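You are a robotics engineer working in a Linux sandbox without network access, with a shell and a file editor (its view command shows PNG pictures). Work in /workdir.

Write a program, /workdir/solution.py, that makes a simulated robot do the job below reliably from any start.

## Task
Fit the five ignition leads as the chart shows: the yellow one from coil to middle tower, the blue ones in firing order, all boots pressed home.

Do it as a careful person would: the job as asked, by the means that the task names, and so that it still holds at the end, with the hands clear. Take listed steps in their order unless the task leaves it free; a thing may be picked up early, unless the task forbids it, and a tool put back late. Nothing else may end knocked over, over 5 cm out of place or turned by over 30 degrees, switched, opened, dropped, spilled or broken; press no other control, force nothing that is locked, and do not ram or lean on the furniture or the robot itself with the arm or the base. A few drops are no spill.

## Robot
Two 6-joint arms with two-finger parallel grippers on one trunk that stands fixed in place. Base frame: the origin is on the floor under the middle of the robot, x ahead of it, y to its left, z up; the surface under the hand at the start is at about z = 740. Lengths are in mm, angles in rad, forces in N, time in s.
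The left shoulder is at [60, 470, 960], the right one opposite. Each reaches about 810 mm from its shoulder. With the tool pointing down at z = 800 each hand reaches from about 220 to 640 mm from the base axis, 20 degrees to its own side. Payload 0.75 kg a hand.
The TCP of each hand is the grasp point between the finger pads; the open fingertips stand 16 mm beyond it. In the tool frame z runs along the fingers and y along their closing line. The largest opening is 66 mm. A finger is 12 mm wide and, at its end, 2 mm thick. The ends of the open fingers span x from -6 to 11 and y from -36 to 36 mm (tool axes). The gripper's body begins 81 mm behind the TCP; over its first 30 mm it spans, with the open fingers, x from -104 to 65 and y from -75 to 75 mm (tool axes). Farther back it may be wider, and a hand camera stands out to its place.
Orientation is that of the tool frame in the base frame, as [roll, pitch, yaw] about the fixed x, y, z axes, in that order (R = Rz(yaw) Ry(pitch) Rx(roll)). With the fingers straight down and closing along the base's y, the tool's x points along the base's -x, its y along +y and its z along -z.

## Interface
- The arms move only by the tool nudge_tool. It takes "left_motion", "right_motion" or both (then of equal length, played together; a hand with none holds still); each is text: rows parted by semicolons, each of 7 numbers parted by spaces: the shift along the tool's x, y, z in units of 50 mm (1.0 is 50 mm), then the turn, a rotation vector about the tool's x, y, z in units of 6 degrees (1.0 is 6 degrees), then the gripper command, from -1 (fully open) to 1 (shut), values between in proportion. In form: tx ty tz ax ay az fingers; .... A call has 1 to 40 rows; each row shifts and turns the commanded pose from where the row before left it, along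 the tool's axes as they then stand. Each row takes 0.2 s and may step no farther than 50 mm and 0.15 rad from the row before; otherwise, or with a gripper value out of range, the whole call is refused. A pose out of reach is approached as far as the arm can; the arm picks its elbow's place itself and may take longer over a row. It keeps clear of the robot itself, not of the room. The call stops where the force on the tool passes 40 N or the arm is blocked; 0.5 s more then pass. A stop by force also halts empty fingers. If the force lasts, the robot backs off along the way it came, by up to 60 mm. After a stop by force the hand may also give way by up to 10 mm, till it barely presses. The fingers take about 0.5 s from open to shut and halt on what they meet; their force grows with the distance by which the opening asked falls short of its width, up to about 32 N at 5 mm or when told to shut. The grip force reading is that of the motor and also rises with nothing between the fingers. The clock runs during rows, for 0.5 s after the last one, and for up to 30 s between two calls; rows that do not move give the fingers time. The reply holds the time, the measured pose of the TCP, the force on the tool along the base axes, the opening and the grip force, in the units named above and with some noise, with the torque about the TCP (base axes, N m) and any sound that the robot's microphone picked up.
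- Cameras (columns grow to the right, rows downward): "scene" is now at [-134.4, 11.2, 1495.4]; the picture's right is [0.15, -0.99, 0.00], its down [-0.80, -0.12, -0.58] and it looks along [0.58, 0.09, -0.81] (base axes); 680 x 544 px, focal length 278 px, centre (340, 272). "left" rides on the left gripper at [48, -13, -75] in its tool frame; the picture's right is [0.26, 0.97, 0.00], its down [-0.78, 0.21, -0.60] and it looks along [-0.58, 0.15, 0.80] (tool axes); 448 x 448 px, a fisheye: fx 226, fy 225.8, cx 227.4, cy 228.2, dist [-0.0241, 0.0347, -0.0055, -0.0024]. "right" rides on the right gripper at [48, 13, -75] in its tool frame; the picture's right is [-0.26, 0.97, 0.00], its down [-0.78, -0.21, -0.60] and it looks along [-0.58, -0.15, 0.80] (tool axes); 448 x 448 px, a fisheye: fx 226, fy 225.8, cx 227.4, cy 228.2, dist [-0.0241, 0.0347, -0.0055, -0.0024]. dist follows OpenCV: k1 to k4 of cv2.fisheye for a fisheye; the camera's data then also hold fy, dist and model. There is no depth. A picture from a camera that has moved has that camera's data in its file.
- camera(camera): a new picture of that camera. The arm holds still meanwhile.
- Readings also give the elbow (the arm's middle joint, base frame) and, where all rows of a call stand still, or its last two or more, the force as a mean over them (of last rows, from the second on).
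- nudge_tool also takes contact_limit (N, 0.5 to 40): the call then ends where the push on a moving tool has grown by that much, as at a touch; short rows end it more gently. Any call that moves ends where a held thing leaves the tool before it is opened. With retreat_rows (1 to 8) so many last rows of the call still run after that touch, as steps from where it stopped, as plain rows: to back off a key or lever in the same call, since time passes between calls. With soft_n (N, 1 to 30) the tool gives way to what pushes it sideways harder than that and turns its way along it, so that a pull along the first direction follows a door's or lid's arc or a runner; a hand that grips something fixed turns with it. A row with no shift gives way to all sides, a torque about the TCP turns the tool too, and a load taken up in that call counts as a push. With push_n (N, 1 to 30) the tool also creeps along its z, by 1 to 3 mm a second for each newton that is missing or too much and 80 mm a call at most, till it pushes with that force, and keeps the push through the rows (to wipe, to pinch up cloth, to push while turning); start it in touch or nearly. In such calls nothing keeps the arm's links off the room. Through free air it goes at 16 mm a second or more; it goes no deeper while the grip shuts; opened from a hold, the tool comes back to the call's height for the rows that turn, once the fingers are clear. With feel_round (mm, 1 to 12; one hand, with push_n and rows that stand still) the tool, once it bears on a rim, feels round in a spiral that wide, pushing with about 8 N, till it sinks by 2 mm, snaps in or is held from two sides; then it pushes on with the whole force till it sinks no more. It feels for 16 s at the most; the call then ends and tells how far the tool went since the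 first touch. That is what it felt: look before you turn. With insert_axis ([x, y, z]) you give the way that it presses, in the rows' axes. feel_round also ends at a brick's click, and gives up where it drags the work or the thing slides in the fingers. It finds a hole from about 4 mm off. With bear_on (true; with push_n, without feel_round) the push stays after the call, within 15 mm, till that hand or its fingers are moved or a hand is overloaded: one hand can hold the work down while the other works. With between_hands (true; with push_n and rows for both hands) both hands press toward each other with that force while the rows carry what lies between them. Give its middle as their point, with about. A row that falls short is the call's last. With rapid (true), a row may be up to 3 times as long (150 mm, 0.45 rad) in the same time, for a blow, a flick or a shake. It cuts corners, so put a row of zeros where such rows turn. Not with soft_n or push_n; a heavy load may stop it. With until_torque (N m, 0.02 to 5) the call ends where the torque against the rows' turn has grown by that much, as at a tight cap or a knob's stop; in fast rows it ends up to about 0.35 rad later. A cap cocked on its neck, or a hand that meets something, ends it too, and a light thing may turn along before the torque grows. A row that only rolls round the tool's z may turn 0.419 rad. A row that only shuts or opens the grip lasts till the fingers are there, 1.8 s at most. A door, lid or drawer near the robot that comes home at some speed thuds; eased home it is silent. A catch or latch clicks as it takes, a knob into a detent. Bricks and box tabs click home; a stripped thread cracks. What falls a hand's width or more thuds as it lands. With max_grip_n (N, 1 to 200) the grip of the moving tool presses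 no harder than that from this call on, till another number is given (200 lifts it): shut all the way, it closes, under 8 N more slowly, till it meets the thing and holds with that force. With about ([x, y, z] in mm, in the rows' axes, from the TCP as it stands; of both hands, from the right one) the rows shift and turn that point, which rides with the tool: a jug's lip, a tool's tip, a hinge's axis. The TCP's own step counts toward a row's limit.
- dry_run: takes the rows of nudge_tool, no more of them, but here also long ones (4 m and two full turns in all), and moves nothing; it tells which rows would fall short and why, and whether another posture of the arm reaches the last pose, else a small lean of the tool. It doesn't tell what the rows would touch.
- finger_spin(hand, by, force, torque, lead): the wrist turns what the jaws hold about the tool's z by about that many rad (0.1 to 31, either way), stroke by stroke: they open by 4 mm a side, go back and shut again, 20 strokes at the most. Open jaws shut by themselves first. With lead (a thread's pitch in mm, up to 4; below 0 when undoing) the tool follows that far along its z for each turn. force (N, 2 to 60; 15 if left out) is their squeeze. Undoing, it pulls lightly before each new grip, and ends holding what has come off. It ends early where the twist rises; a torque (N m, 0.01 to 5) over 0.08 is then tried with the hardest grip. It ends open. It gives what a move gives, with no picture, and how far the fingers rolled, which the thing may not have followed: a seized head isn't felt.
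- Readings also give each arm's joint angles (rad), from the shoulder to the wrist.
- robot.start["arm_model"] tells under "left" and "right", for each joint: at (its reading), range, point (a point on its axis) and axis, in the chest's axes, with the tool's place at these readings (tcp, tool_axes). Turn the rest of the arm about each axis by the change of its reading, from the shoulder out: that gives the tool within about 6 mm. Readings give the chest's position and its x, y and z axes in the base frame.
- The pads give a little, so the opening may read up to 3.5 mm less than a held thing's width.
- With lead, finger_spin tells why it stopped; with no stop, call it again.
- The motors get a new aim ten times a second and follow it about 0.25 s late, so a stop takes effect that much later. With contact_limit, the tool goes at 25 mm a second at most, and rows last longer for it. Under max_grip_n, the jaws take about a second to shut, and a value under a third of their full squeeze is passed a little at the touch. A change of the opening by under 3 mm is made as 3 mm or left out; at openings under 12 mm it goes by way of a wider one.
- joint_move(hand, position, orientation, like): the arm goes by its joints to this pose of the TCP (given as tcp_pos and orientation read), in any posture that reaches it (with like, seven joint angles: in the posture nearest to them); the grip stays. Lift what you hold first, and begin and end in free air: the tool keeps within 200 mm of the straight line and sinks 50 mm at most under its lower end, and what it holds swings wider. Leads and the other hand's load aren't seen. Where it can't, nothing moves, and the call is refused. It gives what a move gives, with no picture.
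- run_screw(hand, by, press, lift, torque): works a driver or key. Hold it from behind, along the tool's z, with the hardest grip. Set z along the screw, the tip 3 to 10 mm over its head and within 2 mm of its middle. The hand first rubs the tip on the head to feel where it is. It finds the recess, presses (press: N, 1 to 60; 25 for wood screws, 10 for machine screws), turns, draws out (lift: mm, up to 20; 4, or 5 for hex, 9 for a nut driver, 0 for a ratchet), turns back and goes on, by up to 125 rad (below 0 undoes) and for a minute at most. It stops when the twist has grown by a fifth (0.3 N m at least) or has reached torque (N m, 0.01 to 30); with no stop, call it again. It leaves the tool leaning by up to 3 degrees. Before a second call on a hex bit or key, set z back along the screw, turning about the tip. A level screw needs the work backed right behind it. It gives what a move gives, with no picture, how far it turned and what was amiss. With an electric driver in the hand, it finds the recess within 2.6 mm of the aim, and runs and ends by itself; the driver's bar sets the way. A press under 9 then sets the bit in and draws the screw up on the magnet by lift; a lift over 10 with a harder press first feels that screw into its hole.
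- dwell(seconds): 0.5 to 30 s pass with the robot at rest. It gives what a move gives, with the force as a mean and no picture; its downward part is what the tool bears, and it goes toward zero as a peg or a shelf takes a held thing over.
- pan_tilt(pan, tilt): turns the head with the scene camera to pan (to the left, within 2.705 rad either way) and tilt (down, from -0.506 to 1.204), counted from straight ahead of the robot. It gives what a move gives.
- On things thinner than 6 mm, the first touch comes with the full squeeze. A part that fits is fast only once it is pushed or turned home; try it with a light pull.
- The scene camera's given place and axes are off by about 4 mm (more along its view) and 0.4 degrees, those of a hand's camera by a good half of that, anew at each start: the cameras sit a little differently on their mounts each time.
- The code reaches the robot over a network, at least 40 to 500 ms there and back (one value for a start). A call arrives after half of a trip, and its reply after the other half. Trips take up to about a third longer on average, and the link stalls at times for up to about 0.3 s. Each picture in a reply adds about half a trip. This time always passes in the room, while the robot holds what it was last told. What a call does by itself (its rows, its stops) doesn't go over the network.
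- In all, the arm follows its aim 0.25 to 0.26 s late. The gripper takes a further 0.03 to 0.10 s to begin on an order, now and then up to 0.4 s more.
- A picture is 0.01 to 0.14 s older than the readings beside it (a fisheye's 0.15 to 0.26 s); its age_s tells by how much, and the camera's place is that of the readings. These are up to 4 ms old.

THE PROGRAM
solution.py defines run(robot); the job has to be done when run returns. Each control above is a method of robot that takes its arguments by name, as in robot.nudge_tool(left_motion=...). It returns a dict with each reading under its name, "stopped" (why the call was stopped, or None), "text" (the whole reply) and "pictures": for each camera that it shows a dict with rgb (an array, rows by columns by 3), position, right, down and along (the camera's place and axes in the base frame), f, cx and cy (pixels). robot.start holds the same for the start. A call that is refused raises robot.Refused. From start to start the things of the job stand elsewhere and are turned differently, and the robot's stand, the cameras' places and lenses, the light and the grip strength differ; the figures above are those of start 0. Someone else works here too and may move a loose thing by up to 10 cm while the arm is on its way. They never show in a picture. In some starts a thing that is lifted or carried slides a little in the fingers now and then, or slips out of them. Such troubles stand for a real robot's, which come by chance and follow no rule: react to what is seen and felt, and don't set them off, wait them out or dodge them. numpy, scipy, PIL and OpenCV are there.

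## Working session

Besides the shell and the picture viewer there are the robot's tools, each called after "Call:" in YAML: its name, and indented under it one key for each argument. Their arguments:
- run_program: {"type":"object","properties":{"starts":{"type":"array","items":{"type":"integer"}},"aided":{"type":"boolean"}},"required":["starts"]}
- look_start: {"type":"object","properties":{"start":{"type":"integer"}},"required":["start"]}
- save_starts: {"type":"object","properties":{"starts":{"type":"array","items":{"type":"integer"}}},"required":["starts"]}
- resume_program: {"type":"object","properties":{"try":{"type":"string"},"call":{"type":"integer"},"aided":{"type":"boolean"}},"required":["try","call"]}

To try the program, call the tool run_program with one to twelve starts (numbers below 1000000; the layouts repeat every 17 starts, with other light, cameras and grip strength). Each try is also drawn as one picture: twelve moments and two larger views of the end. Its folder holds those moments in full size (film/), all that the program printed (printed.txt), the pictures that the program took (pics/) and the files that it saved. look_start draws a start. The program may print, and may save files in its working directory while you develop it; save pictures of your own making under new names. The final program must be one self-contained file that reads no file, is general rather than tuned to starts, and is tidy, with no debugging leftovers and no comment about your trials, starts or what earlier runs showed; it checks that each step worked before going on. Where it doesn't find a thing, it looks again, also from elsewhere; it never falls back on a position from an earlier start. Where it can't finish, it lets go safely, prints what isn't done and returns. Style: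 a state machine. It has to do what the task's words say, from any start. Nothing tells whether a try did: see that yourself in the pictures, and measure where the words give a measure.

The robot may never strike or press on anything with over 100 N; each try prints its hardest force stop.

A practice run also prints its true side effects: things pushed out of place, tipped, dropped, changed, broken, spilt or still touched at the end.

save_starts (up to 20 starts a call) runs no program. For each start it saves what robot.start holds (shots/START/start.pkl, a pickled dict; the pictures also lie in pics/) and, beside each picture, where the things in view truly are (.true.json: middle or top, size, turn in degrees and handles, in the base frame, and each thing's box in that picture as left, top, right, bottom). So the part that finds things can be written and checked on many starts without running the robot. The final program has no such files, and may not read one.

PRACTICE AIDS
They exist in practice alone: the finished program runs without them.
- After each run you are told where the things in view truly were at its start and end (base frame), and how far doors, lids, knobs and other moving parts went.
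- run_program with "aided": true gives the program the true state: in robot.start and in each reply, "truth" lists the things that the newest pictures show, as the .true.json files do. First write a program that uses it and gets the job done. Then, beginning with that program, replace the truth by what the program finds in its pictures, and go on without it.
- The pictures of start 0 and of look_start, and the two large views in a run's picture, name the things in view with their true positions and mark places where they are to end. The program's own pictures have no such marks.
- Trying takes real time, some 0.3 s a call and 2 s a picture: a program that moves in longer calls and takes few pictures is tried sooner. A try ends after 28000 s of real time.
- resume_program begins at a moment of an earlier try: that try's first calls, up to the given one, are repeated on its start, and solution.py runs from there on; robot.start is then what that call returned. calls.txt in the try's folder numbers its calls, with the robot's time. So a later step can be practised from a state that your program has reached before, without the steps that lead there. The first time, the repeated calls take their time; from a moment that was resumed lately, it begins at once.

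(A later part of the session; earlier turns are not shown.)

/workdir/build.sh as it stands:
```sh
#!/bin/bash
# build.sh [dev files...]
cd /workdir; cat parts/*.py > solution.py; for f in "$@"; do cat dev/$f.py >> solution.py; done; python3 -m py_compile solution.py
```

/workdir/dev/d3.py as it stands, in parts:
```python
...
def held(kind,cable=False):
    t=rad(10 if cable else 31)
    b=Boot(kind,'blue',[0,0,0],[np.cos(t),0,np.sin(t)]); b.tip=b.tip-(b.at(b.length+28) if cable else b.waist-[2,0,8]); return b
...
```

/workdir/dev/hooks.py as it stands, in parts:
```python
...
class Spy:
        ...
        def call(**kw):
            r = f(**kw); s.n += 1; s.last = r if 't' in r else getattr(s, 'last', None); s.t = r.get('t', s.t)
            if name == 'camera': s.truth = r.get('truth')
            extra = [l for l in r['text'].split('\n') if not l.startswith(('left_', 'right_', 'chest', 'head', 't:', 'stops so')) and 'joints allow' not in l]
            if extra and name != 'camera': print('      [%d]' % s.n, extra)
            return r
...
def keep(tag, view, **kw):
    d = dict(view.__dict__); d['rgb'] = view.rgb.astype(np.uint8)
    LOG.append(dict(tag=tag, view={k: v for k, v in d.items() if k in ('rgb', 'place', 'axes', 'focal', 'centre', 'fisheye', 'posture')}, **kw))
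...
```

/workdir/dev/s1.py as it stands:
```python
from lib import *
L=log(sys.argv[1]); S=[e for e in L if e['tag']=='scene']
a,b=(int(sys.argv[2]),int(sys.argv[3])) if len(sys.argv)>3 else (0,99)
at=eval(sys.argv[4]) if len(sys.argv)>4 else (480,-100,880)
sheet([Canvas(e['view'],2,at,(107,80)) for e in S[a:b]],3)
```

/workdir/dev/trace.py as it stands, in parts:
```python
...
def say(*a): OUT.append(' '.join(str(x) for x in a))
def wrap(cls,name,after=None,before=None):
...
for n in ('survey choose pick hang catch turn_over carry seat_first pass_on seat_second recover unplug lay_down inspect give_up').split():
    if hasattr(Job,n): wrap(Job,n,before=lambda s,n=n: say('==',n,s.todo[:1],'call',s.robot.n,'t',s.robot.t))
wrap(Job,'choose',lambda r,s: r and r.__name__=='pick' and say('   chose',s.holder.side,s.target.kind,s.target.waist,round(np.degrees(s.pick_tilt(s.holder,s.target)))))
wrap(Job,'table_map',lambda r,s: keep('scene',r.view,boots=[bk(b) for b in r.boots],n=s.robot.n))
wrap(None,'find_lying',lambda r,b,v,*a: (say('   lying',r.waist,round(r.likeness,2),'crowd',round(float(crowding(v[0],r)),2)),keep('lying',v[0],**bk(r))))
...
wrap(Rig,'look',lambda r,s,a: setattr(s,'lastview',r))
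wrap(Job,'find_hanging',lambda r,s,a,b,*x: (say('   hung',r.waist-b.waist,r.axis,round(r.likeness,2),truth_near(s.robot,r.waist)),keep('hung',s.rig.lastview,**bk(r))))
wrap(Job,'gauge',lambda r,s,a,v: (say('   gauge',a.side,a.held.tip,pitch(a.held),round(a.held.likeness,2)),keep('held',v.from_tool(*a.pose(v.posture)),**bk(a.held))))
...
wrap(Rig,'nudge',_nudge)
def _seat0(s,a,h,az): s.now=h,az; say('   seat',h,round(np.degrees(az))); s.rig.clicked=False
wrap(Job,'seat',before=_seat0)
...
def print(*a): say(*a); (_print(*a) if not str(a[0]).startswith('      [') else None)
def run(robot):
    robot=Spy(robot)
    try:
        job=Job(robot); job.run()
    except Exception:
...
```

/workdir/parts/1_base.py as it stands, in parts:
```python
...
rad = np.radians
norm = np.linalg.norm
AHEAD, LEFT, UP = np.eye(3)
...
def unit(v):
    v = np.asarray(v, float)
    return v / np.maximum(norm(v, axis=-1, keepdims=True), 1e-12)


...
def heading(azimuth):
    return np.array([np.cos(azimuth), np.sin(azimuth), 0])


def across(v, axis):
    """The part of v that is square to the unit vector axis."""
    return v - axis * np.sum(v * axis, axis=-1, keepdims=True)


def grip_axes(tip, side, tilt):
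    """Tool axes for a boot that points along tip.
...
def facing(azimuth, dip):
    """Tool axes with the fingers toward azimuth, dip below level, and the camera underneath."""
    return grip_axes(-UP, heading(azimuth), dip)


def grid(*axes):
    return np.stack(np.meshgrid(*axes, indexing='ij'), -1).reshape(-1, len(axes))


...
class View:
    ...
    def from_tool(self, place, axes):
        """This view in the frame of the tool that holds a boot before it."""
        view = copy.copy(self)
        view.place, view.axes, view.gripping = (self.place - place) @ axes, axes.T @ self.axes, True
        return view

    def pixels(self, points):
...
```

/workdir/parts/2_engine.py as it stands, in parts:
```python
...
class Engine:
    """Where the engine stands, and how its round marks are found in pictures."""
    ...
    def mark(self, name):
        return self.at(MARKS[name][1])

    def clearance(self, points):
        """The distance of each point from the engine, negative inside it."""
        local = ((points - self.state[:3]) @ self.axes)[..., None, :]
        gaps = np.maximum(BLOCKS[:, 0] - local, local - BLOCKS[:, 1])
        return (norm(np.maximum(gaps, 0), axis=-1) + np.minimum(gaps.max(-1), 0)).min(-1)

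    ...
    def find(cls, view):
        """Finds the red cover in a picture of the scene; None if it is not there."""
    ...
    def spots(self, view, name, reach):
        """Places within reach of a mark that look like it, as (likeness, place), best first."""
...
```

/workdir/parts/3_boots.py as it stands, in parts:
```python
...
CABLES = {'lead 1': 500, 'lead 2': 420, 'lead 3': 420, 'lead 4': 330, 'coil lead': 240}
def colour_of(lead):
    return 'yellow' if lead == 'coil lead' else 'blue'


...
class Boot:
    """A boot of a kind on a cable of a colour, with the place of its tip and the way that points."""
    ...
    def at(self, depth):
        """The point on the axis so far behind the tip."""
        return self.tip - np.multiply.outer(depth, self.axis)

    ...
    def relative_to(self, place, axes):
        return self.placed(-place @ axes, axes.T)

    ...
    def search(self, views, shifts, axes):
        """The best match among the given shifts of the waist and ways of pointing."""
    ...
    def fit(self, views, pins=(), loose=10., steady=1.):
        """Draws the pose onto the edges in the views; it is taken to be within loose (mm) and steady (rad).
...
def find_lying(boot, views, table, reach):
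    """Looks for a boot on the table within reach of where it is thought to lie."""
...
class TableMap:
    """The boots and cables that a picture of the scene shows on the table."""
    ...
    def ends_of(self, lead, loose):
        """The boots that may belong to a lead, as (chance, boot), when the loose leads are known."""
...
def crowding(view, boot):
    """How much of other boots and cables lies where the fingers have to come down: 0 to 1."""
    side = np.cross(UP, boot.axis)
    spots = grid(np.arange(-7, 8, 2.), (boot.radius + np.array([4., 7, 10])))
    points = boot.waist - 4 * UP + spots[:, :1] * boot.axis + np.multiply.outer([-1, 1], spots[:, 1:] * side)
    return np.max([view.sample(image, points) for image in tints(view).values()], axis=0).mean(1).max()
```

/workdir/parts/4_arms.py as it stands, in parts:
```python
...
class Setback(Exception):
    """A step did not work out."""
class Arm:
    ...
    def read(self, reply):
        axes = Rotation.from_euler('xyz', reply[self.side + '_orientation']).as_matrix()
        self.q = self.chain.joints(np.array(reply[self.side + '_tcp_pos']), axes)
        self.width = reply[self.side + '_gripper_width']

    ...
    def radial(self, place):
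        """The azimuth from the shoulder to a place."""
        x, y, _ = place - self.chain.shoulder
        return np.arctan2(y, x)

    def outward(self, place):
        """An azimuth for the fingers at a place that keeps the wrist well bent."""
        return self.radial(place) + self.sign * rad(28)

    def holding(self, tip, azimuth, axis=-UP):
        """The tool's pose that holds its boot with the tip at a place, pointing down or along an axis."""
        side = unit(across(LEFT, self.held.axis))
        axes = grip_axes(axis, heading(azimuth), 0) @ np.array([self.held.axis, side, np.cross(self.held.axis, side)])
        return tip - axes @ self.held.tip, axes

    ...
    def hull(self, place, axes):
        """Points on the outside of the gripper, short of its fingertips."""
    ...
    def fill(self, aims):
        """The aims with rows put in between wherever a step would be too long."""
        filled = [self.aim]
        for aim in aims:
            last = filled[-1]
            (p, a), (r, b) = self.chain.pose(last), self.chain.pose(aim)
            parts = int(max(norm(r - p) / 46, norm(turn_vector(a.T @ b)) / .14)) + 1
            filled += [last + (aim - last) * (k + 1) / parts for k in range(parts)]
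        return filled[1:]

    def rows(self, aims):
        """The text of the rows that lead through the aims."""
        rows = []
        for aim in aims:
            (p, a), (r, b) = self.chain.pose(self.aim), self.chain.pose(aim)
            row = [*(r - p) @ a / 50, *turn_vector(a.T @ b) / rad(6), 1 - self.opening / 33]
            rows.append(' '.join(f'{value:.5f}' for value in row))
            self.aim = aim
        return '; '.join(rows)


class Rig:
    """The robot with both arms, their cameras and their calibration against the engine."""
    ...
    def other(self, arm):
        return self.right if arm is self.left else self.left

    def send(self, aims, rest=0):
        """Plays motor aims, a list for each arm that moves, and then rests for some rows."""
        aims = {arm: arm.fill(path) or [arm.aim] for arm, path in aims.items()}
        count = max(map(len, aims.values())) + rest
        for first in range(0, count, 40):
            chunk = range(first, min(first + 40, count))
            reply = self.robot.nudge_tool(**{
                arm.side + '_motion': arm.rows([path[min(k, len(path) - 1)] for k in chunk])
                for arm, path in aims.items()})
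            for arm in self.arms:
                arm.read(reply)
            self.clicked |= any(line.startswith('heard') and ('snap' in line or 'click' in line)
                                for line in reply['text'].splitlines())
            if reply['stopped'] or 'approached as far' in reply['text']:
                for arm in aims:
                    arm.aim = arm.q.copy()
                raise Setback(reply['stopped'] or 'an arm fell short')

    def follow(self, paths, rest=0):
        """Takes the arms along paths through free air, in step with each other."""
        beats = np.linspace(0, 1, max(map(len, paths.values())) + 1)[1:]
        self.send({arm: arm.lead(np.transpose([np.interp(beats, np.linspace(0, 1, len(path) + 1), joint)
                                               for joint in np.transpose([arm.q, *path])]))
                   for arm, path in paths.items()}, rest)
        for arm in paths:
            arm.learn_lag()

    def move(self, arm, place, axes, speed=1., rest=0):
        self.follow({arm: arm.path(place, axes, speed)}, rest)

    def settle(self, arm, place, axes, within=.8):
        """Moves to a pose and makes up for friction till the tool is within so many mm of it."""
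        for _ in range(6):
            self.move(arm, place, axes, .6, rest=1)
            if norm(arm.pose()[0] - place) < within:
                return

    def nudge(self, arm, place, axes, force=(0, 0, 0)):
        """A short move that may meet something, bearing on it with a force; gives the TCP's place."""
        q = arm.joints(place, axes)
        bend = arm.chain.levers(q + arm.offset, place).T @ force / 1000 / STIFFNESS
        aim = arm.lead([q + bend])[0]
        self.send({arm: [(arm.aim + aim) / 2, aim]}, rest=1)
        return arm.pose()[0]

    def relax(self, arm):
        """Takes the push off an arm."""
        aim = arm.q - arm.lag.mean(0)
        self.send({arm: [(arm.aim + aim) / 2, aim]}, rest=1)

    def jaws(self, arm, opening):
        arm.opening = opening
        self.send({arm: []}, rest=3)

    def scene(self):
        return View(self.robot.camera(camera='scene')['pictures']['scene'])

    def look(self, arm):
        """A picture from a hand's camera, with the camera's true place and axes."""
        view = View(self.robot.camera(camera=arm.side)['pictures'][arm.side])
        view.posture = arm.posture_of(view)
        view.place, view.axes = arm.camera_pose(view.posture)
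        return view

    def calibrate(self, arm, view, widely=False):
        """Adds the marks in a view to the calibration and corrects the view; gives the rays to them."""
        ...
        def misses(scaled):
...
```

View /workdir/view/a.png

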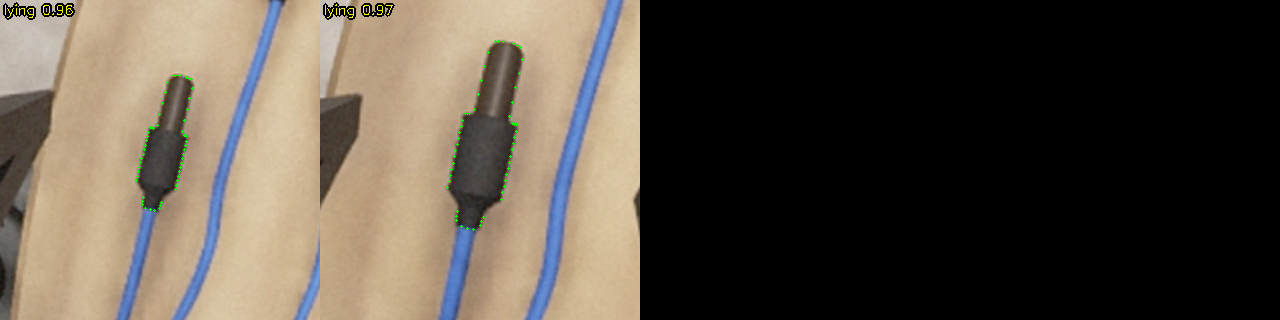

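```bash
cd /workdir && python3 - <<'E'
p='parts/4_arms.py'; s=open(p).read()
a=s.index('    def send(self'); b=s.index('    def follow(')
s=s[:a]+'''    def call(self, control, **arguments):
        """Works one of the robot's controls and takes in the readings and sounds of its reply."""
        try:
            reply = getattr(self.robot, control)(**arguments)
        except self.robot.Refused as refusal:
            raise Setback(str(refusal)) from None
        for arm in self.arms:
            if arm.side + '_tcp_pos' in reply:
                arm.read(reply)
        self.clicked |= any(line.startswith('heard') and ('snap' in line or 'click' in line)
                            for line in reply['text'].splitlines())
        return reply

    def send(self, aims, rest=0):
        """Plays motor aims, a list for each arm that moves, and then rests for some rows."""
        aims = {arm: arm.fill(path) or [arm.aim] for arm, path in aims.items()}
        count = max(map(len, aims.values())) + rest
        for first in range(0, count, 40):
            chunk = {arm: [path[min(k, len(path) - 1)] for k in range(first, min(first + 40, count))]
                     for arm, path in aims.items()}
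            reply = self.call('nudge_tool', **{arm.side + '_motion': arm.rows(chunk[arm]) for arm in chunk})
            stop = reply['stopped'] or 'approached as far' in reply['text'] and 'an arm fell short'
            for arm in chunk:
                arm.aim = arm.q.copy() if stop else chunk[arm][-1]
            if stop:
                raise Setback(stop)

'''+s[b:]
s=s.replace('''        for aim in aims:
            (p, a), (r, b) = self.chain.pose(self.aim), self.chain.pose(aim)
''','''        for last, aim in zip([self.aim, *aims], aims):
            (p, a), (r, b) = self.chain.pose(last), self.chain.pose(aim)
''').replace('''            self.aim = aim
        return '; '.join(rows)''','''        return '; '.join(rows)''')
s=s.replace("self.robot.camera(camera='scene')","self.call('camera', camera='scene')").replace("self.robot.camera(camera=arm.side)","self.call('camera', camera=arm.side)")
open(p,'w').write(s)
E
cat > parts/5_job.py <<'E'
# ---------------------------------------------------------------- the job

# The far towers come first, then the middle one, then the near ones: the fingers come from the near side.
ORDER = ('lead 1', 'lead 3', 'coil lead', 'lead 2', 'lead 4')
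DIP = rad(33)           # how far the fingers lean toward the tip of a boot that they take
CABLE_DIP = rad(10)     # the same for a hand that takes the cable behind the boot
LEAN = rad(35)          # how far the upper boot of a hanging lead leans toward the other hand
# For each kind of lower boot: how far to the side it then hangs, and how much of the cable the arch takes up.
ARCHES = {'tower': (167, 125), 'plug': (145, 105)}
PUSHES = (10, 15, 20, 24, 28, 32, 36)
PATIENCE = 30           # so many setbacks end the attempt
# Views of the engine for each arm: the TCP in the engine's frame, the azimuth and the dip in degrees.
SURVEY = {'left': (((-120, 270, 1000), -10, 80), ((-55, 330, 905), -5, 60), ((-30, 225, 895), -15, 42),
                   ((-20, 430, 910), -75, 65), ((-190, 230, 890), -15, 58)),
          'right': (((-95, 50, 980), 20, 80), ((-45, 0, 920), 5, 62), ((-25, 0, 895), -8, 42),
                    ((-50, -150, 930), 70, 70), ((-190, 20, 890), 5, 58))}


def holes_of(lead):
    """The hole that is filled first, by the right hand, and the other one."""
    return ('middle tower', 'coil') if lead == 'coil lead' else (f'tower {lead[-1]}', f'plug {lead[-1]}')


def kind_for(hole):
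    return 'plug' if hole.startswith('plug') else 'tower'


class Job:
    """The state machine: each state is a method that gives the next one."""

    def __init__(self, robot):
        self.rig = Rig(robot)
        self.left, self.right = self.rig.arms
        self.todo = list(ORDER)
        self.seated = set()
        self.surveyed = False
        self.holder = None      # the arm that lifts the lead
        self.target = None      # the boot that it is to take
        self.misses = []        # where a boot could not be picked up
        self.setbacks = 0
        self.strikes = 0        # setbacks since a boot was last picked up or seated
        self.pans = itertools.cycle((0, .4, -.4))

    @property
    def engine(self):
        return self.rig.engine

    @property
    def lead(self):
        return self.todo[0]

    @property
    def busy(self):
        """The arms that hold a boot."""
        return [arm for arm in self.rig.arms if arm.held]

    def run(self):
        state = self.survey
        while state:
            try:
                state = state()
            except Setback as trouble:
                print(f'{state.__name__}: {trouble}')
                self.setbacks += 1
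                self.strikes += 1
                state = self.recover if self.setbacks < PATIENCE else self.give_up

    # ------------------------------------------------------------ finding the engine

    def park(self, *arms):
        self.rig.follow({arm: arm.path(np.array([300, 380 * arm.sign, 1050.]), facing(0, rad(90))) for arm in arms})

    def look_elsewhere(self, trouble):
        """Turns the head for the next look, and gives the setback to be raised."""
        self.rig.call('pan_tilt', pan=next(self.pans), tilt=.92)
        return Setback(trouble)

    def within_reach(self, arm, local, azimuth, dip):
        """A pose given in the engine's frame and in degrees, drawn toward the shoulder as far as need be."""
        place, axes = self.engine.at(local), facing(rad(azimuth), rad(dip))
        for _ in range(40):
            if arm.slack(place, axes) < .1:
                place = place - 10 * heading(arm.radial(place))
        return place, axes

    def survey(self):
        """Finds the engine, and calibrates each arm against it."""
        rig = self.rig
        self.park(*rig.arms)
        rig.engine, rig.sightings = Engine.find(rig.scene()), []
        if rig.engine is None:
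            raise self.look_elsewhere('the engine is not in sight')
        for arm in rig.arms:
            marks = 0
            for k, pose in enumerate(SURVEY[arm.side]):
                rig.move(arm, *self.within_reach(arm, *pose), rest=1)
                marks += len(rig.calibrate(arm, rig.look(arm), widely=k < 2))
            self.park(arm)
            if marks < 18:
                raise self.look_elsewhere(f'the {arm.side} hand found too few marks on the engine')
        self.surveyed = True
        return self.choose

    def table_map(self):
        """The table in a new picture of the scene, lined up with the engine as the hands found it."""
        view = self.rig.scene()
        seen = Engine.find(view)
        if seen and norm(seen.at(0 * UP) - self.engine.at(0 * UP)) < 35:
            middle, twist = 150 * LEFT, self.engine.axes @ seen.axes.T
            view.place, view.axes = self.engine.at(middle) + twist @ (view.place - seen.at(middle)), twist @ view.axes
        return TableMap(view, self.engine)

    # ------------------------------------------------------------ from the table into both hands

    def pick_pose(self, boot, tilt):
        axes = grip_axes(unit(across(boot.axis, UP)), -UP, tilt)
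        return boot.waist - axes @ (2, 0, 10), axes

    def pick_tilt(self, arm, boot):
        """The best tilt with which an arm can take a boot off the table; None if it cannot."""
        for tilt in rad([32, 26, 18, 8, -5, -20]):
            place, axes = self.pick_pose(boot, tilt)
            if (min(arm.slack(place + height * UP, axes) for height in (-5, 60, 120)) > .08
                    and self.engine.clearance(arm.hull(place, axes)).min() > 8):
                return tilt
        return None

    def choose(self):
        """Decides which end of the next lead is picked up, and by which hand."""
        self.park(*self.rig.arms)
        if not self.todo:
            return self.inspect
        table = self.table_map()
        options = []
        for chance, boot in table.ends_of(self.lead, self.todo):
            for arm in self.rig.arms:
                tilt = self.pick_tilt(arm, boot)
                if tilt is not None:
                    own = self.lead == 'coil lead' or (arm is self.right) == (boot.kind == 'tower')
                    stays = tilt > rad(22) and not (arm is self.left and self.passes_on())
                    tried = sum(norm(boot.waist - miss) < 25 for miss in self.misses)
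                    worth = 4 * chance + boot.likeness + 2 * own + .7 * stays + .5 * tilt
                    options.append((worth - 2 * crowding(table.view, boot) - 1.5 * tried, arm, boot))
        if not options:
            raise self.look_elsewhere(f'no boot of {self.lead} is in sight and in reach')
        _, self.holder, self.target = max(options, key=lambda option: option[0])
        return self.pick

    def pick(self):
        """Takes the chosen boot off the table."""
        rig, arm, boot = self.rig, self.holder, self.target
        tilt = self.pick_tilt(arm, boot)
        self.misses.append(boot.waist)
        arm.opening = 66
        for height, reach in ((120, 30), (60, 6)):
            place, axes = self.pick_pose(boot, tilt)
            rig.move(arm, place + height * UP, axes, rest=1)
            boot = find_lying(boot, [rig.look(arm)], self.engine.table, reach)
            tilt = self.pick_tilt(arm, boot)
            if boot.likeness < .72 or tilt is None:
                raise Setback('the boot is not where it was seen')
        place, axes = self.pick_pose(boot, tilt)
        arm.opening = 2 * boot.radius + 15
        rig.move(arm, place + 20 * UP, axes, .6)
        rig.settle(arm, place + 8 * UP, axes, 1.2)
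        for height in range(5, -7, -2):
            if rig.nudge(arm, place + height * UP, axes)[2] > place[2] + height + 1.6:
                break
        self.grip(arm, boot)
        rig.move(arm, place + 70 * UP, axes, .5)
        self.misses.pop()
        self.strikes = 0
        return self.hang

    def grip(self, arm, boot, width=None):
        """Shuts the fingers on a boot, or on a cable of the given width, and checks what they hold."""
        self.rig.jaws(arm, 0)
        if not -3.6 < arm.width - (width or 2 * boot.radius) < 1.5:
            self.rig.jaws(arm, 2 * boot.radius + 15)
            raise Setback(f'the {arm.side} fingers did not shut on the boot')
        arm.held, arm.held_width = boot.relative_to(*arm.pose()), arm.width

    def let_go(self, arm):
        """Opens the fingers and draws them back."""
        self.rig.jaws(arm, 2 * arm.held.radius + 13)
        arm.held = None
        place, axes = arm.pose()
        self.rig.move(arm, place - 60 * axes[:, 2], axes, .5)

    def passes_on(self):
        """Whether the left hand cannot reach the lead's second hole, and has to pass that end on."""
        return self.lead == 'coil lead' or self.approach(self.left, holes_of(self.lead)[1]) is None

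    def dangle(self):
        """The holder's pose for letting the lead arch toward the other hand, and how the lower boot then hangs."""
        arm, length = self.holder, CABLES[self.lead]
        way = -arm.sign * LEFT
        kind = 'plug' if (arm.held.kind, arm.held.colour) == ('tower', 'blue') else 'tower'
        reach, lost = ARCHES[kind]
        root = np.array([min(self.engine.state[0] - 150, 380), 0, self.engine.table + 140]) + (180 - .45 * length) * way
        lower = Boot(kind, arm.held.colour, root, .4 * np.exp((240 - length) / 90) * way - UP)
        lower.tip = lower.at(-lower.length)
        root = root - reach * way + (length - lost) * UP
        axis = -np.sin(LEAN) * way - np.cos(LEAN) * UP
        return *arm.holding(root + arm.held.length * axis, arm.outward(root), axis), lower

    def hang(self):
        """Lifts the lead by one end till it hangs free.

        The boot stays level till its cable leads the right way, so that this passes under the gripper.
        """
        rig, arm = self.rig, self.holder
        place, axes, _ = self.dangle()
        way_up = np.array([place[0] - 50, place[1] + 60 * arm.sign, max(place[2] - 200, 940)])
        rig.move(arm, way_up, grip_axes(arm.sign * LEFT, AHEAD - 2 * UP, rad(15)), .7)
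        rig.move(arm, place, axes, .3)
        if arm.held.colour == 'blue' and (arm is self.right) != (arm.held.kind == 'tower'):
            return self.lay_down
        return self.catch

    def find_hanging(self, arm, boot, azimuth, reach):
        """Looks for a boot that hangs in the air, from two places, and waits till it is still."""
        rig, axes, plumb = self.rig, facing(azimuth, DIP), boot.axis
        arm.opening = 66
        rig.move(arm, boot.waist - 80 * heading(azimuth) + 25 * UP, axes, rest=1)
        sideways = np.linspace(-reach, reach, 37)
        shifts = grid(sideways, sideways, np.linspace(-reach, reach, 25) * .7)
        for _ in range(12):
            far = rig.look(arm)
            last, boot = boot, boot.search([far], shifts, [plumb]).fit([far])
            if boot.likeness < .6:
                raise Setback('no boot hangs where the length of the lead would put it')
            if norm(far.pixels(boot.waist) - far.pixels(last.waist)) < 1.5:
                break
            shifts = shifts + last.waist - boot.waist
            rig.call('dwell', seconds=.7)
        aside = 20 * arm.sign * np.cross(UP, heading(azimuth))
        rig.move(arm, boot.waist - 45 * heading(azimuth) + aside, axes, .6, rest=1)
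        near = rig.look(arm)
        steps = np.arange(-18, 18.1, 1.5)
        boot = boot.search([far, near], grid(steps, steps, steps / 2), [plumb]).fit([far, near], steady=rad(1.5))
        if boot.likeness < .6:
            raise Setback('the hanging boot is not clear to see')
        return boot

    def take(self, arm, boot, azimuth, by_cable=False):
        """Takes an upright boot from the side; or its cable, so that the other hand can take the boot."""
        axes = grip_axes(boot.axis, heading(azimuth), CABLE_DIP if by_cable else DIP)
        place = boot.at(boot.length + 28) if by_cable else boot.waist - axes @ (2, 0, 5)
        arm.opening = 2 * boot.radius + 16
        self.rig.move(arm, place - 35 * heading(azimuth), axes, .6)
        self.rig.settle(arm, place, axes, 1.2)
        self.grip(arm, boot, 7 if by_cable else None)

    def catch(self):
        """The free hand takes the lower end."""
        arm, lower = self.rig.other(self.holder), self.dangle()[2]
        azimuth = arm.outward(lower.tip)
        boot = self.find_hanging(arm, lower, azimuth, 45)
        self.take(arm, boot, azimuth, by_cable=arm is self.left and self.passes_on())
        if self.holder.held.axis[2] < np.sin(rad(22)) or self.holder is self.left and self.passes_on():
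            return self.turn_over
        return self.carry

    def turn_over(self):
        """Hangs the lead from the other hand, so that the first can take its end anew."""
        arm = self.holder
        self.holder = self.rig.other(arm)
        place, axes, lower = self.dangle()
        self.rig.follow({self.holder: self.holder.path(place, axes, .6),
                         arm: arm.path(*arm.holding(lower.tip, arm.outward(lower.tip), lower.axis), .6)})
        self.let_go(arm)
        return self.catch

    # ------------------------------------------------------------ into the holes

    def approach(self, arm, hole):
        """The azimuth from which an arm best comes to a hole; None if it cannot."""
        wish = rad(70) if hole == 'coil' else 0.
        best, waist = (.04, None), self.engine.mark(hole) + 18 * UP
        for azimuth in wish + rad(np.arange(-30, 31, 5)):
            slack = min(arm.slack(waist + height * UP, facing(azimuth, DIP)) for height in (-25, 50))
            inward = arm.sign * (azimuth - arm.radial(waist)) < 0
            if inward == bool(wish):
                best = max(best, (min(slack, .3) * (1 - .3 * abs(azimuth - wish)), azimuth), key=lambda pair: pair[0])
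        return best[1]

    def carry(self):
        """Brings both ends before their holes."""
        first, second = holes_of(self.lead)
        if self.passes_on():
            tip = self.engine.at((-75, 140, 835))
            azimuth = self.left.outward(tip)
        else:
            tip, azimuth = self.engine.mark(second) + (-40, 45, 45), self.approach(self.left, second)
        self.rig.follow({self.left: self.left.path(*self.left.holding(tip, azimuth), .7),
                         self.right: self.right.path(*self.right.holding(self.engine.mark(first) + (-60, 0, 55),
                                                                         self.approach(self.right, first)), .7)})
        return self.seat_first

    def gauge(self, arm, view):
        """Measures how the boot sits in the fingers."""
        view = view.from_tool(*arm.pose(view.posture))
        boot = arm.held.search([view], grid(np.arange(-10, 10.1), [-1, 0, 1], [0]), [arm.held.axis])
        boot = boot.fit([view], [(s, LEFT, 0, 1.5) for s in (boot.nose, boot.length)], loose=3)
        if boot.likeness < .5:
            raise Setback(f'the boot has shifted in the {arm.side} fingers')
        arm.held = boot

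    def seat(self, arm, hole):
        """Steers the held boot into a hole, presses it home and lets go."""
        rig, mouth, azimuth = self.rig, self.engine.mark(hole), self.approach(arm, hole)
        rig.move(arm, *arm.holding(mouth + 42 * UP, azimuth), .7, rest=1)
        view = rig.look(arm)
        self.gauge(arm, view)
        for _, place in self.engine.spots(view, hole, 4)[:1]:
            mouth = place
        rig.clicked = False
        for shift in (0, 2.5, -2.5, 5, -5):
            aim = mouth + shift * heading(azimuth)
            rig.move(arm, *arm.holding(aim + 12 * UP, azimuth), .5, rest=1)
            self.gauge(arm, rig.look(arm))
            rig.settle(arm, *arm.holding(aim + 5 * UP, azimuth))
            for depth in (-2, 1, 4, 7):
                rig.nudge(arm, *arm.holding(aim - depth * UP, azimuth))
            if arm.boot().tip[2] < mouth[2] - 3:
                break
        else:
            raise Setback(f'the boot does not go into {hole}')
        place, axes = arm.holding(aim - arm.held.nose * UP, azimuth)
        try:
            for force in PUSHES:
                if not rig.clicked:
                    rig.nudge(arm, place, axes, -force * UP)
        except Setback:
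            if not rig.clicked:
                raise
        rig.relax(arm)
        if not rig.clicked:
            raise Setback(f'the boot did not click into {hole}')
        self.seated.add(hole)
        self.strikes = 0
        self.let_go(arm)

    def seat_first(self):
        self.seat(self.right, holes_of(self.lead)[0])
        if self.passes_on():
            return self.pass_on
        self.park(self.right)
        return self.seat_second

    def pass_on(self):
        """The right hand takes the boot that hangs under the left fingers."""
        rig, left, right = self.rig, self.left, self.right
        tip = self.engine.at((-120, 80, 835))
        azimuth = max(right.radial(tip) + rad(45), rad(80))
        rig.move(right, self.engine.at((-150, -70, 960)), right.pose()[1])
        rig.move(right, self.engine.at((-150, -70, 930)), facing(azimuth, DIP))
        rig.move(left, *left.holding(tip, left.outward(tip)), .5)
        self.take(right, self.find_hanging(right, left.boot(), azimuth, 25), azimuth)
        self.let_go(left)
        self.park(left)
        return self.seat_second

    def seat_second(self):
        hole, arm = holes_of(self.lead)[1], self.busy[-1]
        if hole == 'coil':
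            self.rig.move(arm, *arm.holding(self.engine.at((-95, -60, 880)), self.approach(arm, hole)), .6)
        self.seat(arm, hole)
        print(f'{self.todo.pop(0)} is fitted')
        return self.choose

    def inspect(self):
        return None

    # ------------------------------------------------------------ after a setback

    def recover(self):
        """Finds out what the hands still hold, draws them clear, and goes on from there."""
        rig = self.rig
        rig.call('dwell', seconds=1)
        sound = True
        for arm in self.busy:
            if arm.width < 2:
                arm.held = None
            elif abs(arm.width - arm.held_width) > 2.5:
                sound = False
        for arm in rig.arms:
            if not arm.held:
                rig.jaws(arm, max(arm.opening, 32))
            place, axes = arm.pose()
            if place[2] < 930:
                rig.move(arm, place + (45 * UP if arm.held else -60 * axes[:, 2]), axes, .5)
        if not self.surveyed:
            return self.survey
        if not self.todo:
            return self.choose
        plugged = self.seated.intersection(holes_of(self.lead))
        if len(plugged) == 2:
            self.todo.pop(0)
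            return self.choose
        if not self.busy:
            return self.unplug if plugged else self.choose
        if not sound or self.strikes > 2:
            return self.lay_down
        if plugged:
            if len(self.busy) == 2:
                self.let_go(self.left)
                self.park(self.left)
            return self.pass_on if self.left.held and self.passes_on() else self.seat_second
        if len(self.busy) == 2:
            return self.carry
        self.holder = self.busy[0]
        self.park(rig.other(self.holder))
        return self.hang if self.holder.held_width > 10 else self.lay_down

    def lay_down(self):
        """Puts down what the hands hold, to begin this lead afresh."""
        rig, length = self.rig, CABLES[self.lead]
        plugged = self.seated.intersection(holes_of(self.lead))
        if plugged and len(self.busy) == 2:
            self.let_go(self.left)
        for arm in rig.arms:
            if not arm.held:
                self.park(arm)
        if plugged:
            arm = self.busy[0]
            way = heading(arm.sign * rad(130))
            tip = self.engine.at(min(.8 * length, 260) * way + 785 * UP)
            for height in (110, 0):
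                rig.move(arm, *arm.holding(tip + height * UP, arm.outward(tip), .4 * way - UP), .5)
        else:
            rig.follow({arm: arm.path(np.array([340, arm.sign * (.42 * length + 40), self.engine.table + 38]),
                                      grip_axes(arm.sign * LEFT, -UP, rad(20)), .5) for arm in self.busy})
        for arm in self.busy:
            self.let_go(arm)
        self.strikes = 0
        return self.unplug if plugged else self.choose

    def unplug(self):
        """Pulls out the one seated boot of the lead, to get hold of its loose end again."""
        rig, hole = self.rig, holes_of(self.lead)[0]
        self.holder = arm = self.right
        self.park(self.left)
        azimuth = self.approach(arm, hole)
        boot = Boot('tower', colour_of(self.lead), self.engine.mark(hole), -UP)
        boot.tip[2] -= boot.nose
        rig.move(arm, boot.waist - 60 * heading(azimuth) + 45 * UP, facing(azimuth, DIP))
        self.take(arm, boot, azimuth)
        place, axes = arm.pose()
        for force in PUSHES:
            if rig.nudge(arm, place + 4 * UP, axes, force * UP)[2] > place[2] + 10:
                break
        else:
            rig.relax(arm)
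            self.let_go(arm)
            raise Setback(f'the boot does not come out of {hole}')
        self.seated.discard(hole)
        rig.move(arm, place + 70 * UP, axes, .5)
        self.gauge(arm, rig.look(arm))
        return self.hang

    def give_up(self):
        """Lets go of everything, takes the hands away and tells what is left."""
        steps = [self.lay_down] * bool(self.busy) + [lambda arm=arm: self.rig.jaws(arm, 40) for arm in self.rig.arms]
        for step in steps + [lambda arm=arm: self.park(arm) for arm in self.rig.arms]:
            try:
                step()
            except Setback as trouble:
                print(f'give_up: {trouble}')
        print('not done:', ', '.join(self.todo) or 'the last check')
        return None


def run(robot):
    Job(robot).run()
E
sed -i 's/        self.held = None        # the boot in the fingers, in the tool.s frame/&\n        self.held_width = 0.    # the opening when it was taken/' parts/4_arms.py
sed -i "s/s\.robot\.n,'t',s\.robot\.t/s.rig.robot.n,'t',s.rig.robot.t/; s/n=s\.robot\.n/n=s.rig.robot.n/; s/truth_near(s\.robot,/truth_near(s.rig.robot,/; s/def _seat0(s,a,h,az): s.now=h,az;/def _seat0(s,a,h): az=s.approach(a,h); s.now=h,az;/" dev/trace.py
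cat >> dev/trace.py <<'E'

wrap(Engine,'spots',lambda r,s,v,n,reach: getattr(v,'gauged',0) and say('   spot',n,[(round(float(l),2),p-s.mark(n)) for l,p in r[:1]]))
wrap(Job,'gauge',before=lambda s,a,v: setattr(v,'gauged',1))
for n in ('hang','carry','seat_first','pass_on','seat_second'): wrap(Job,n,lambda r,s,n=n: keep('scene',s.rig.scene(),boots=[],after=n))
PATIENCE=6
E
./build.sh hooks trace
```

```text
(no output)
```

Call:
run_program:
  starts: [0]
  aided: true

```text
start 0: the program ran to its end; ended at 706 s after 400 calls; force stops 2, the hardest at 40 N; side effects: none; picture: runs/020_start0/film.png
truly, at the start (base frame, mm): blue plug lead middle [287.0, -14.0, 744.0]; plug boot middle [293.0, 267.0, 749.0], turned 179.0 degrees; tower boot middle [282.0, -288.0, 748.0], turned 179.0 degrees; blue plug lead middle [318.0, 146.0, 744.0]; plug boot middle [335.0, 387.0, 749.0], turned 176.0 degrees; tower boot middle [301.0, -87.0, 748.0], turned 176.0 degrees; blue plug lead middle [407.0, -122.0, 744.0]; plug boot middle [356.0, 113.0, 749.0], turned -174.0 degrees; tower boot middle [468.0, -348.0, 748.0], turned -166.0 degrees; blue plug lead middle [377.0, 132.0, 748.0]; plug boot middle [380.0, 327.0, 749.0], turned -178.0 degrees; tower boot middle [345.0, -53.0, 749.0], turned -7.0 degrees; yellow coil lead middle [357.0, -244.0, 745.0]; tower boot middle [365.0, -100.0, 748.0], turned 178.0 degrees; tower boot middle [343.0, -387.0, 748.0], turned 173.0 degrees
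truly, at the end (base frame, mm): blue plug lead middle [550.0, 59.0, 957.0]; plug boot middle [525.0, 225.0, 821.0], turned -159.0 degrees; tower boot middle [550.0, -105.0, 846.0], turned 13.0 degrees; blue plug lead middle [549.0, -36.0, 951.0]; plug boot middle [525.0, 65.0, 821.0], turned -159.0 degrees; tower boot middle [550.0, -155.0, 846.0], turned 22.0 degrees; blue plug lead middle [341.0, 0.0, 744.0]; plug boot middle [348.0, 241.0, 749.0], turned -180.0 degrees; tower boot middle [337.0, -234.0, 748.0], turned -180.0 degrees; blue plug lead middle [391.0, 130.0, 745.0]; plug boot middle [389.0, 326.0, 749.0], turned 179.0 degrees; tower boot middle [401.0, -58.0, 748.0], turned -176.0 degrees; yellow coil lead middle [541.0, -192.0, 923.0]; tower boot middle [530.0, -242.0, 858.0], turned -88.0 degrees; tower boot middle [525.0, -130.0, 846.0], turned 22.0 degrees
seat_first: the boot has shifted in the right fingers
lead 1 is fitted
pick: stopped in row 6 (left hand): the held thing left the tool; the commanded pose is now the measured one
seat_second: stopped in row 3 (left hand): the force on the tool passed its limit at 40 N (the readings are from after the stop); the commanded pose is now the measured one
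lead 3 is fitted
coil lead is fitted
hang: stopped in row 9 (left hand): the force on the tool passed its limit at 40 N (the readings are from after the stop); the commanded pose is now the measured one
seat_first: the boot has shifted in the right fingers
seat_first: the boot has shifted in the right fingers
not done: lead 2, lead 4
```

```bash
cd /workdir; grep -v 'nudge miss' runs/020_start0/trace.txt | cut -c1-170; cd dev; python3 s1.py 020 1 13 "(450,20,950)"
```

```text
== survey ['lead 1'] call 0 t 0
== choose ['lead 1'] call 24 t 63.8
   chose left plug [292.5  260.5  748.98] 32
== pick ['lead 1'] call 26 t 64.8
   lying [293.44 259.16 750.47] 0.96 crowd 0.0
   lying [294.1  258.61 751.01] 0.96 crowd 0.0
   grip left 17.5 [3.77 1.75 7.86] 29.7
== hang ['lead 1'] call 45 t 95.1
== catch ['lead 1'] call 49 t 109.6
   hung [  3.33  33.3  -27.22] [ 0.02 -0.   -1.  ] 0.81 ([378.0, 73.0, 825.0], 39.0, 1)
   grip right 14.7 [ 3.43 -1.69  4.28] 32.8
== carry ['lead 1'] call 58 t 125.4
== seat_first ['lead 1'] call 60 t 132.1
   seat tower 1 0
   gauge right [26.14 -0.46 20.75] 35.3 0.72
   spot tower 1 [(0.86, array([0.25, 0.16, 0.  ]))]
   gauge right [25.61 -0.37 21.33] 36.4 0.67
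seat_first: the boot has shifted in the right fingers
== recover ['lead 1'] call 71 t 145.4
== carry ['lead 1'] call 74 t 152.0
== seat_first ['lead 1'] call 76 t 154.1
   seat tower 1 0
   gauge right [26.4  -0.35 20.15] 34.7 0.7
   spot tower 1 [(0.87, array([0.24, 0.33, 0.  ]))]
   gauge right [26.83 -0.28 19.09] 33.6 0.61
   gauge right [26.26 -0.42 20.28] 34.7 0.58
      [95] ['heard: snap']
   SEATED tower 1 right tip-hole along/side/z [  1.78  -0.45 -15.26] axis [-0.   -0.01 -1.  ]
== seat_second ['lead 1'] call 100 t 188.0
   seat plug 1 0
   gauge left [41.47 -0.19 28.82] 31.7 0.74
   spot plug 1 [(0.93, array([ 0.23, -0.44,  0.  ]))]
   gauge left [41.51 -0.28 28.93] 32.6 0.69
      [115] ['heard: snap']
   SEATED plug 1 left tip-hole along/side/z [ -0.5   -1.   -28.22] axis [ 0.  0. -1.]
lead 1 is fitted
== choose ['lead 3'] call 119 t 211.3
   chose left plug [330.5  378.5  748.98] 32
== pick ['lead 3'] call 121 t 217.2
   lying [333.76 379.05 750.2 ] 0.95 crowd 0.0
   lying [334.23 378.84 751.08] 0.93 crowd 0.0
   grip left 17.5 [3.93 1.47 7.17] 30.4
      [136] ['stopped in row 6 (left hand): the held thing left the tool; the commanded pose is now the measured one']
pick: stopped in row 6 (left hand): the held thing left the tool; the commanded pose is now the measured one
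== recover ['lead 3'] call 136 t 242.6
== choose ['lead 3'] call 140 t 249.7
   chose right tower [305.   -82.   748.98] 32
== pick ['lead 3'] call 142 t 254.9
   lying [301.56 -77.83 747.52] 0.84 crowd 0.0
   lying [301.96 -77.66 746.91] 0.84 crowd 0.0
   grip right 14.3 [ 1.74 -0.07 10.87] 32.1
== hang ['lead 3'] call 156 t 279.1
== catch ['lead 3'] call 160 t 293.7
   hung [ 10.1  -30.98 -14.19] [ 0.02  0.01 -1.  ] 0.83 ([385.0, -42.0, 830.0], 174.0, 2)
   grip left 17.1 [0.91 1.72 4.9 ] 33.2
== carry ['lead 3'] call 169 t 309.6
== seat_first ['lead 3'] call 171 t 315.0
   seat tower 3 0
   gauge right [26.81 -0.85 26.48] 30.7 0.76
   spot tower 3 [(0.88, array([0.36, 0.09, 0.  ]))]
   gauge right [27.36 -0.83 25.43] 28.5 0.76
      [183] ['heard: snap']
   SEATED tower 3 right tip-hole along/side/z [  0.73  -0.12 -13.95] axis [-0.  0. -1.]
== seat_second ['lead 3'] call 188 t 340.9
   seat plug 3 0
   gauge left [44.14 -0.37 28.63] 33.8 0.73
   spot plug 3 [(0.94, array([0.56, 0.07, 0.  ]))]
   gauge left [40.65 -0.46 26.02] 28.5 0.77
   gauge left [44.82 -0.48 28.09] 31.6 0.69
      [211] ['stopped in row 3 (left hand): the force on the tool passed its limit at 40 N (the readings are from after the stop); the commanded pose is now the measured 
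seat_second: stopped in row 3 (left hand): the force on the tool passed its limit at 40 N (the readings are from after the stop); the commanded pose is now the measured o
== recover ['lead 3'] call 211 t 370.7
== seat_second ['lead 3'] call 214 t 376.2
   seat plug 3 0
   gauge left [41.09  0.15 24.76] 26.5 0.76
   spot plug 3 [(0.93, array([0.45, 0.06, 0.  ]))]
   gauge left [41.19  0.1  24.22] 25.5 0.76
      [231] ['heard: snap']
   SEATED plug 3 left tip-hole along/side/z [ -0.32  -0.55 -27.74] axis [-0.01 -0.   -1.  ]
lead 3 is fitted
== choose ['coil lead'] call 235 t 402.4
   chose right tower [ 350.5  -383.    748.98] 32
== pick ['coil lead'] call 237 t 407.8
   lying [ 346.99 -379.35  747.39] 0.82 crowd 0.0
   lying [ 346.72 -379.09  746.64] 0.87 crowd 0.0
   grip right 14.7 [ 1.92 -0.13 11.  ] 33.2
== hang ['coil lead'] call 254 t 434.3
== catch ['coil lead'] call 258 t 448.4
   hung [25.62 -0.53 18.18] [ 0.04  0.43 -0.9 ] 0.89 ([400.0, 78.0, 872.0], 169.0, 25)
   grip left 3.8 [50.57  0.88  9.11] 10.1
== carry ['coil lead'] call 267 t 466.3
== seat_first ['coil lead'] call 269 t 470.3
   seat middle tower 0
   gauge right [25.81 -0.97 28.19] 33.4 0.78
   spot middle tower [(0.87, array([-0.15,  0.38,  0.  ]))]
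   gauge right [25.88 -0.94 27.95] 33.0 0.72
   gauge right [25.68 -0.98 28.39] 33.3 0.75
      [292] ['heard: snap']
   SEATED middle tower right tip-hole along/side/z [  2.12  -0.49 -14.75] axis [-0. -0. -1.]
== pass_on ['coil lead'] call 296 t 503.6
   hung [-7.45  7.51 -1.76] [-0.06  0.04 -1.  ] 0.9 ([399.0, -45.0, 856.0], -61.0, 8)
   grip right 14.3 [1.74 0.94 4.64] 33.2
== seat_second ['coil lead'] call 313 t 541.5
   seat coil 70
   gauge right [25.44 -0.84 20.86] 36.8 0.81
   spot coil [(0.86, array([-0.05,  0.51,  0.  ]))]
   gauge right [24.88 -0.9  21.49] 39.1 0.71
      [325] ['heard: snap']
   SEATED coil right tip-hole along/side/z [  1.44  -0.16 -14.44] axis [-0.   -0.01 -1.  ]
coil lead is fitted
== choose ['lead 2'] call 329 t 564.7
   chose left plug [358.   105.5  748.98] 32
== pick ['lead 2'] call 331 t 570.9
   lying [358.9  104.69 750.67] 0.92 crowd 0.04
   lying [359.11 105.3  751.51] 0.89 crowd 0.03
   grip left 17.1 [ 3.51 -1.11  9.98] 30.0
== hang ['lead 2'] call 344 t 593.3
      [345] ['stopped in row 9 (left hand): the force on the tool passed its limit at 40 N (the readings are from after the stop); the commanded pose is now the measured 
hang: stopped in row 9 (left hand): the force on the tool passed its limit at 40 N (the readings are from after the stop); the commanded pose is now the measured one
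== recover ['lead 2'] call 345 t 595.8
== hang ['lead 2'] call 349 t 601.9
== catch ['lead 2'] call 353 t 616.3
   hung [ 12.79  19.09 -23.77] [ 0.02 -0.04 -1.  ] 0.73 ([388.0, 22.0, 828.0], 45.0, 3)
   grip right 14.3 [ 3.02 -0.88  4.4 ] 33.3
== carry ['lead 2'] call 362 t 632.8
== seat_first ['lead 2'] call 364 t 638.5
   seat tower 2 0
   gauge right [27.9  -0.05 19.59] 32.6 0.6
   spot tower 2 [(0.88, array([0.35, 0.19, 0.  ]))]
   gauge right [29.88  0.92 15.55] 27.9 0.53
seat_first: the boot has shifted in the right fingers
== recover ['lead 2'] call 380 t 657.7
== carry ['lead 2'] call 383 t 664.0
== seat_first ['lead 2'] call 385 t 666.1
   seat tower 2 0
   gauge right [29.46  0.54 16.37] 29.0 0.63
   spot tower 2 [(0.87, array([0.15, 0.28, 0.  ]))]
seat_first: the boot has shifted in the right fingers
== give_up ['lead 2'] call 389 t 670.9
== lay_down ['lead 2'] call 389 t 670.9
not done: lead 2, lead 4
```

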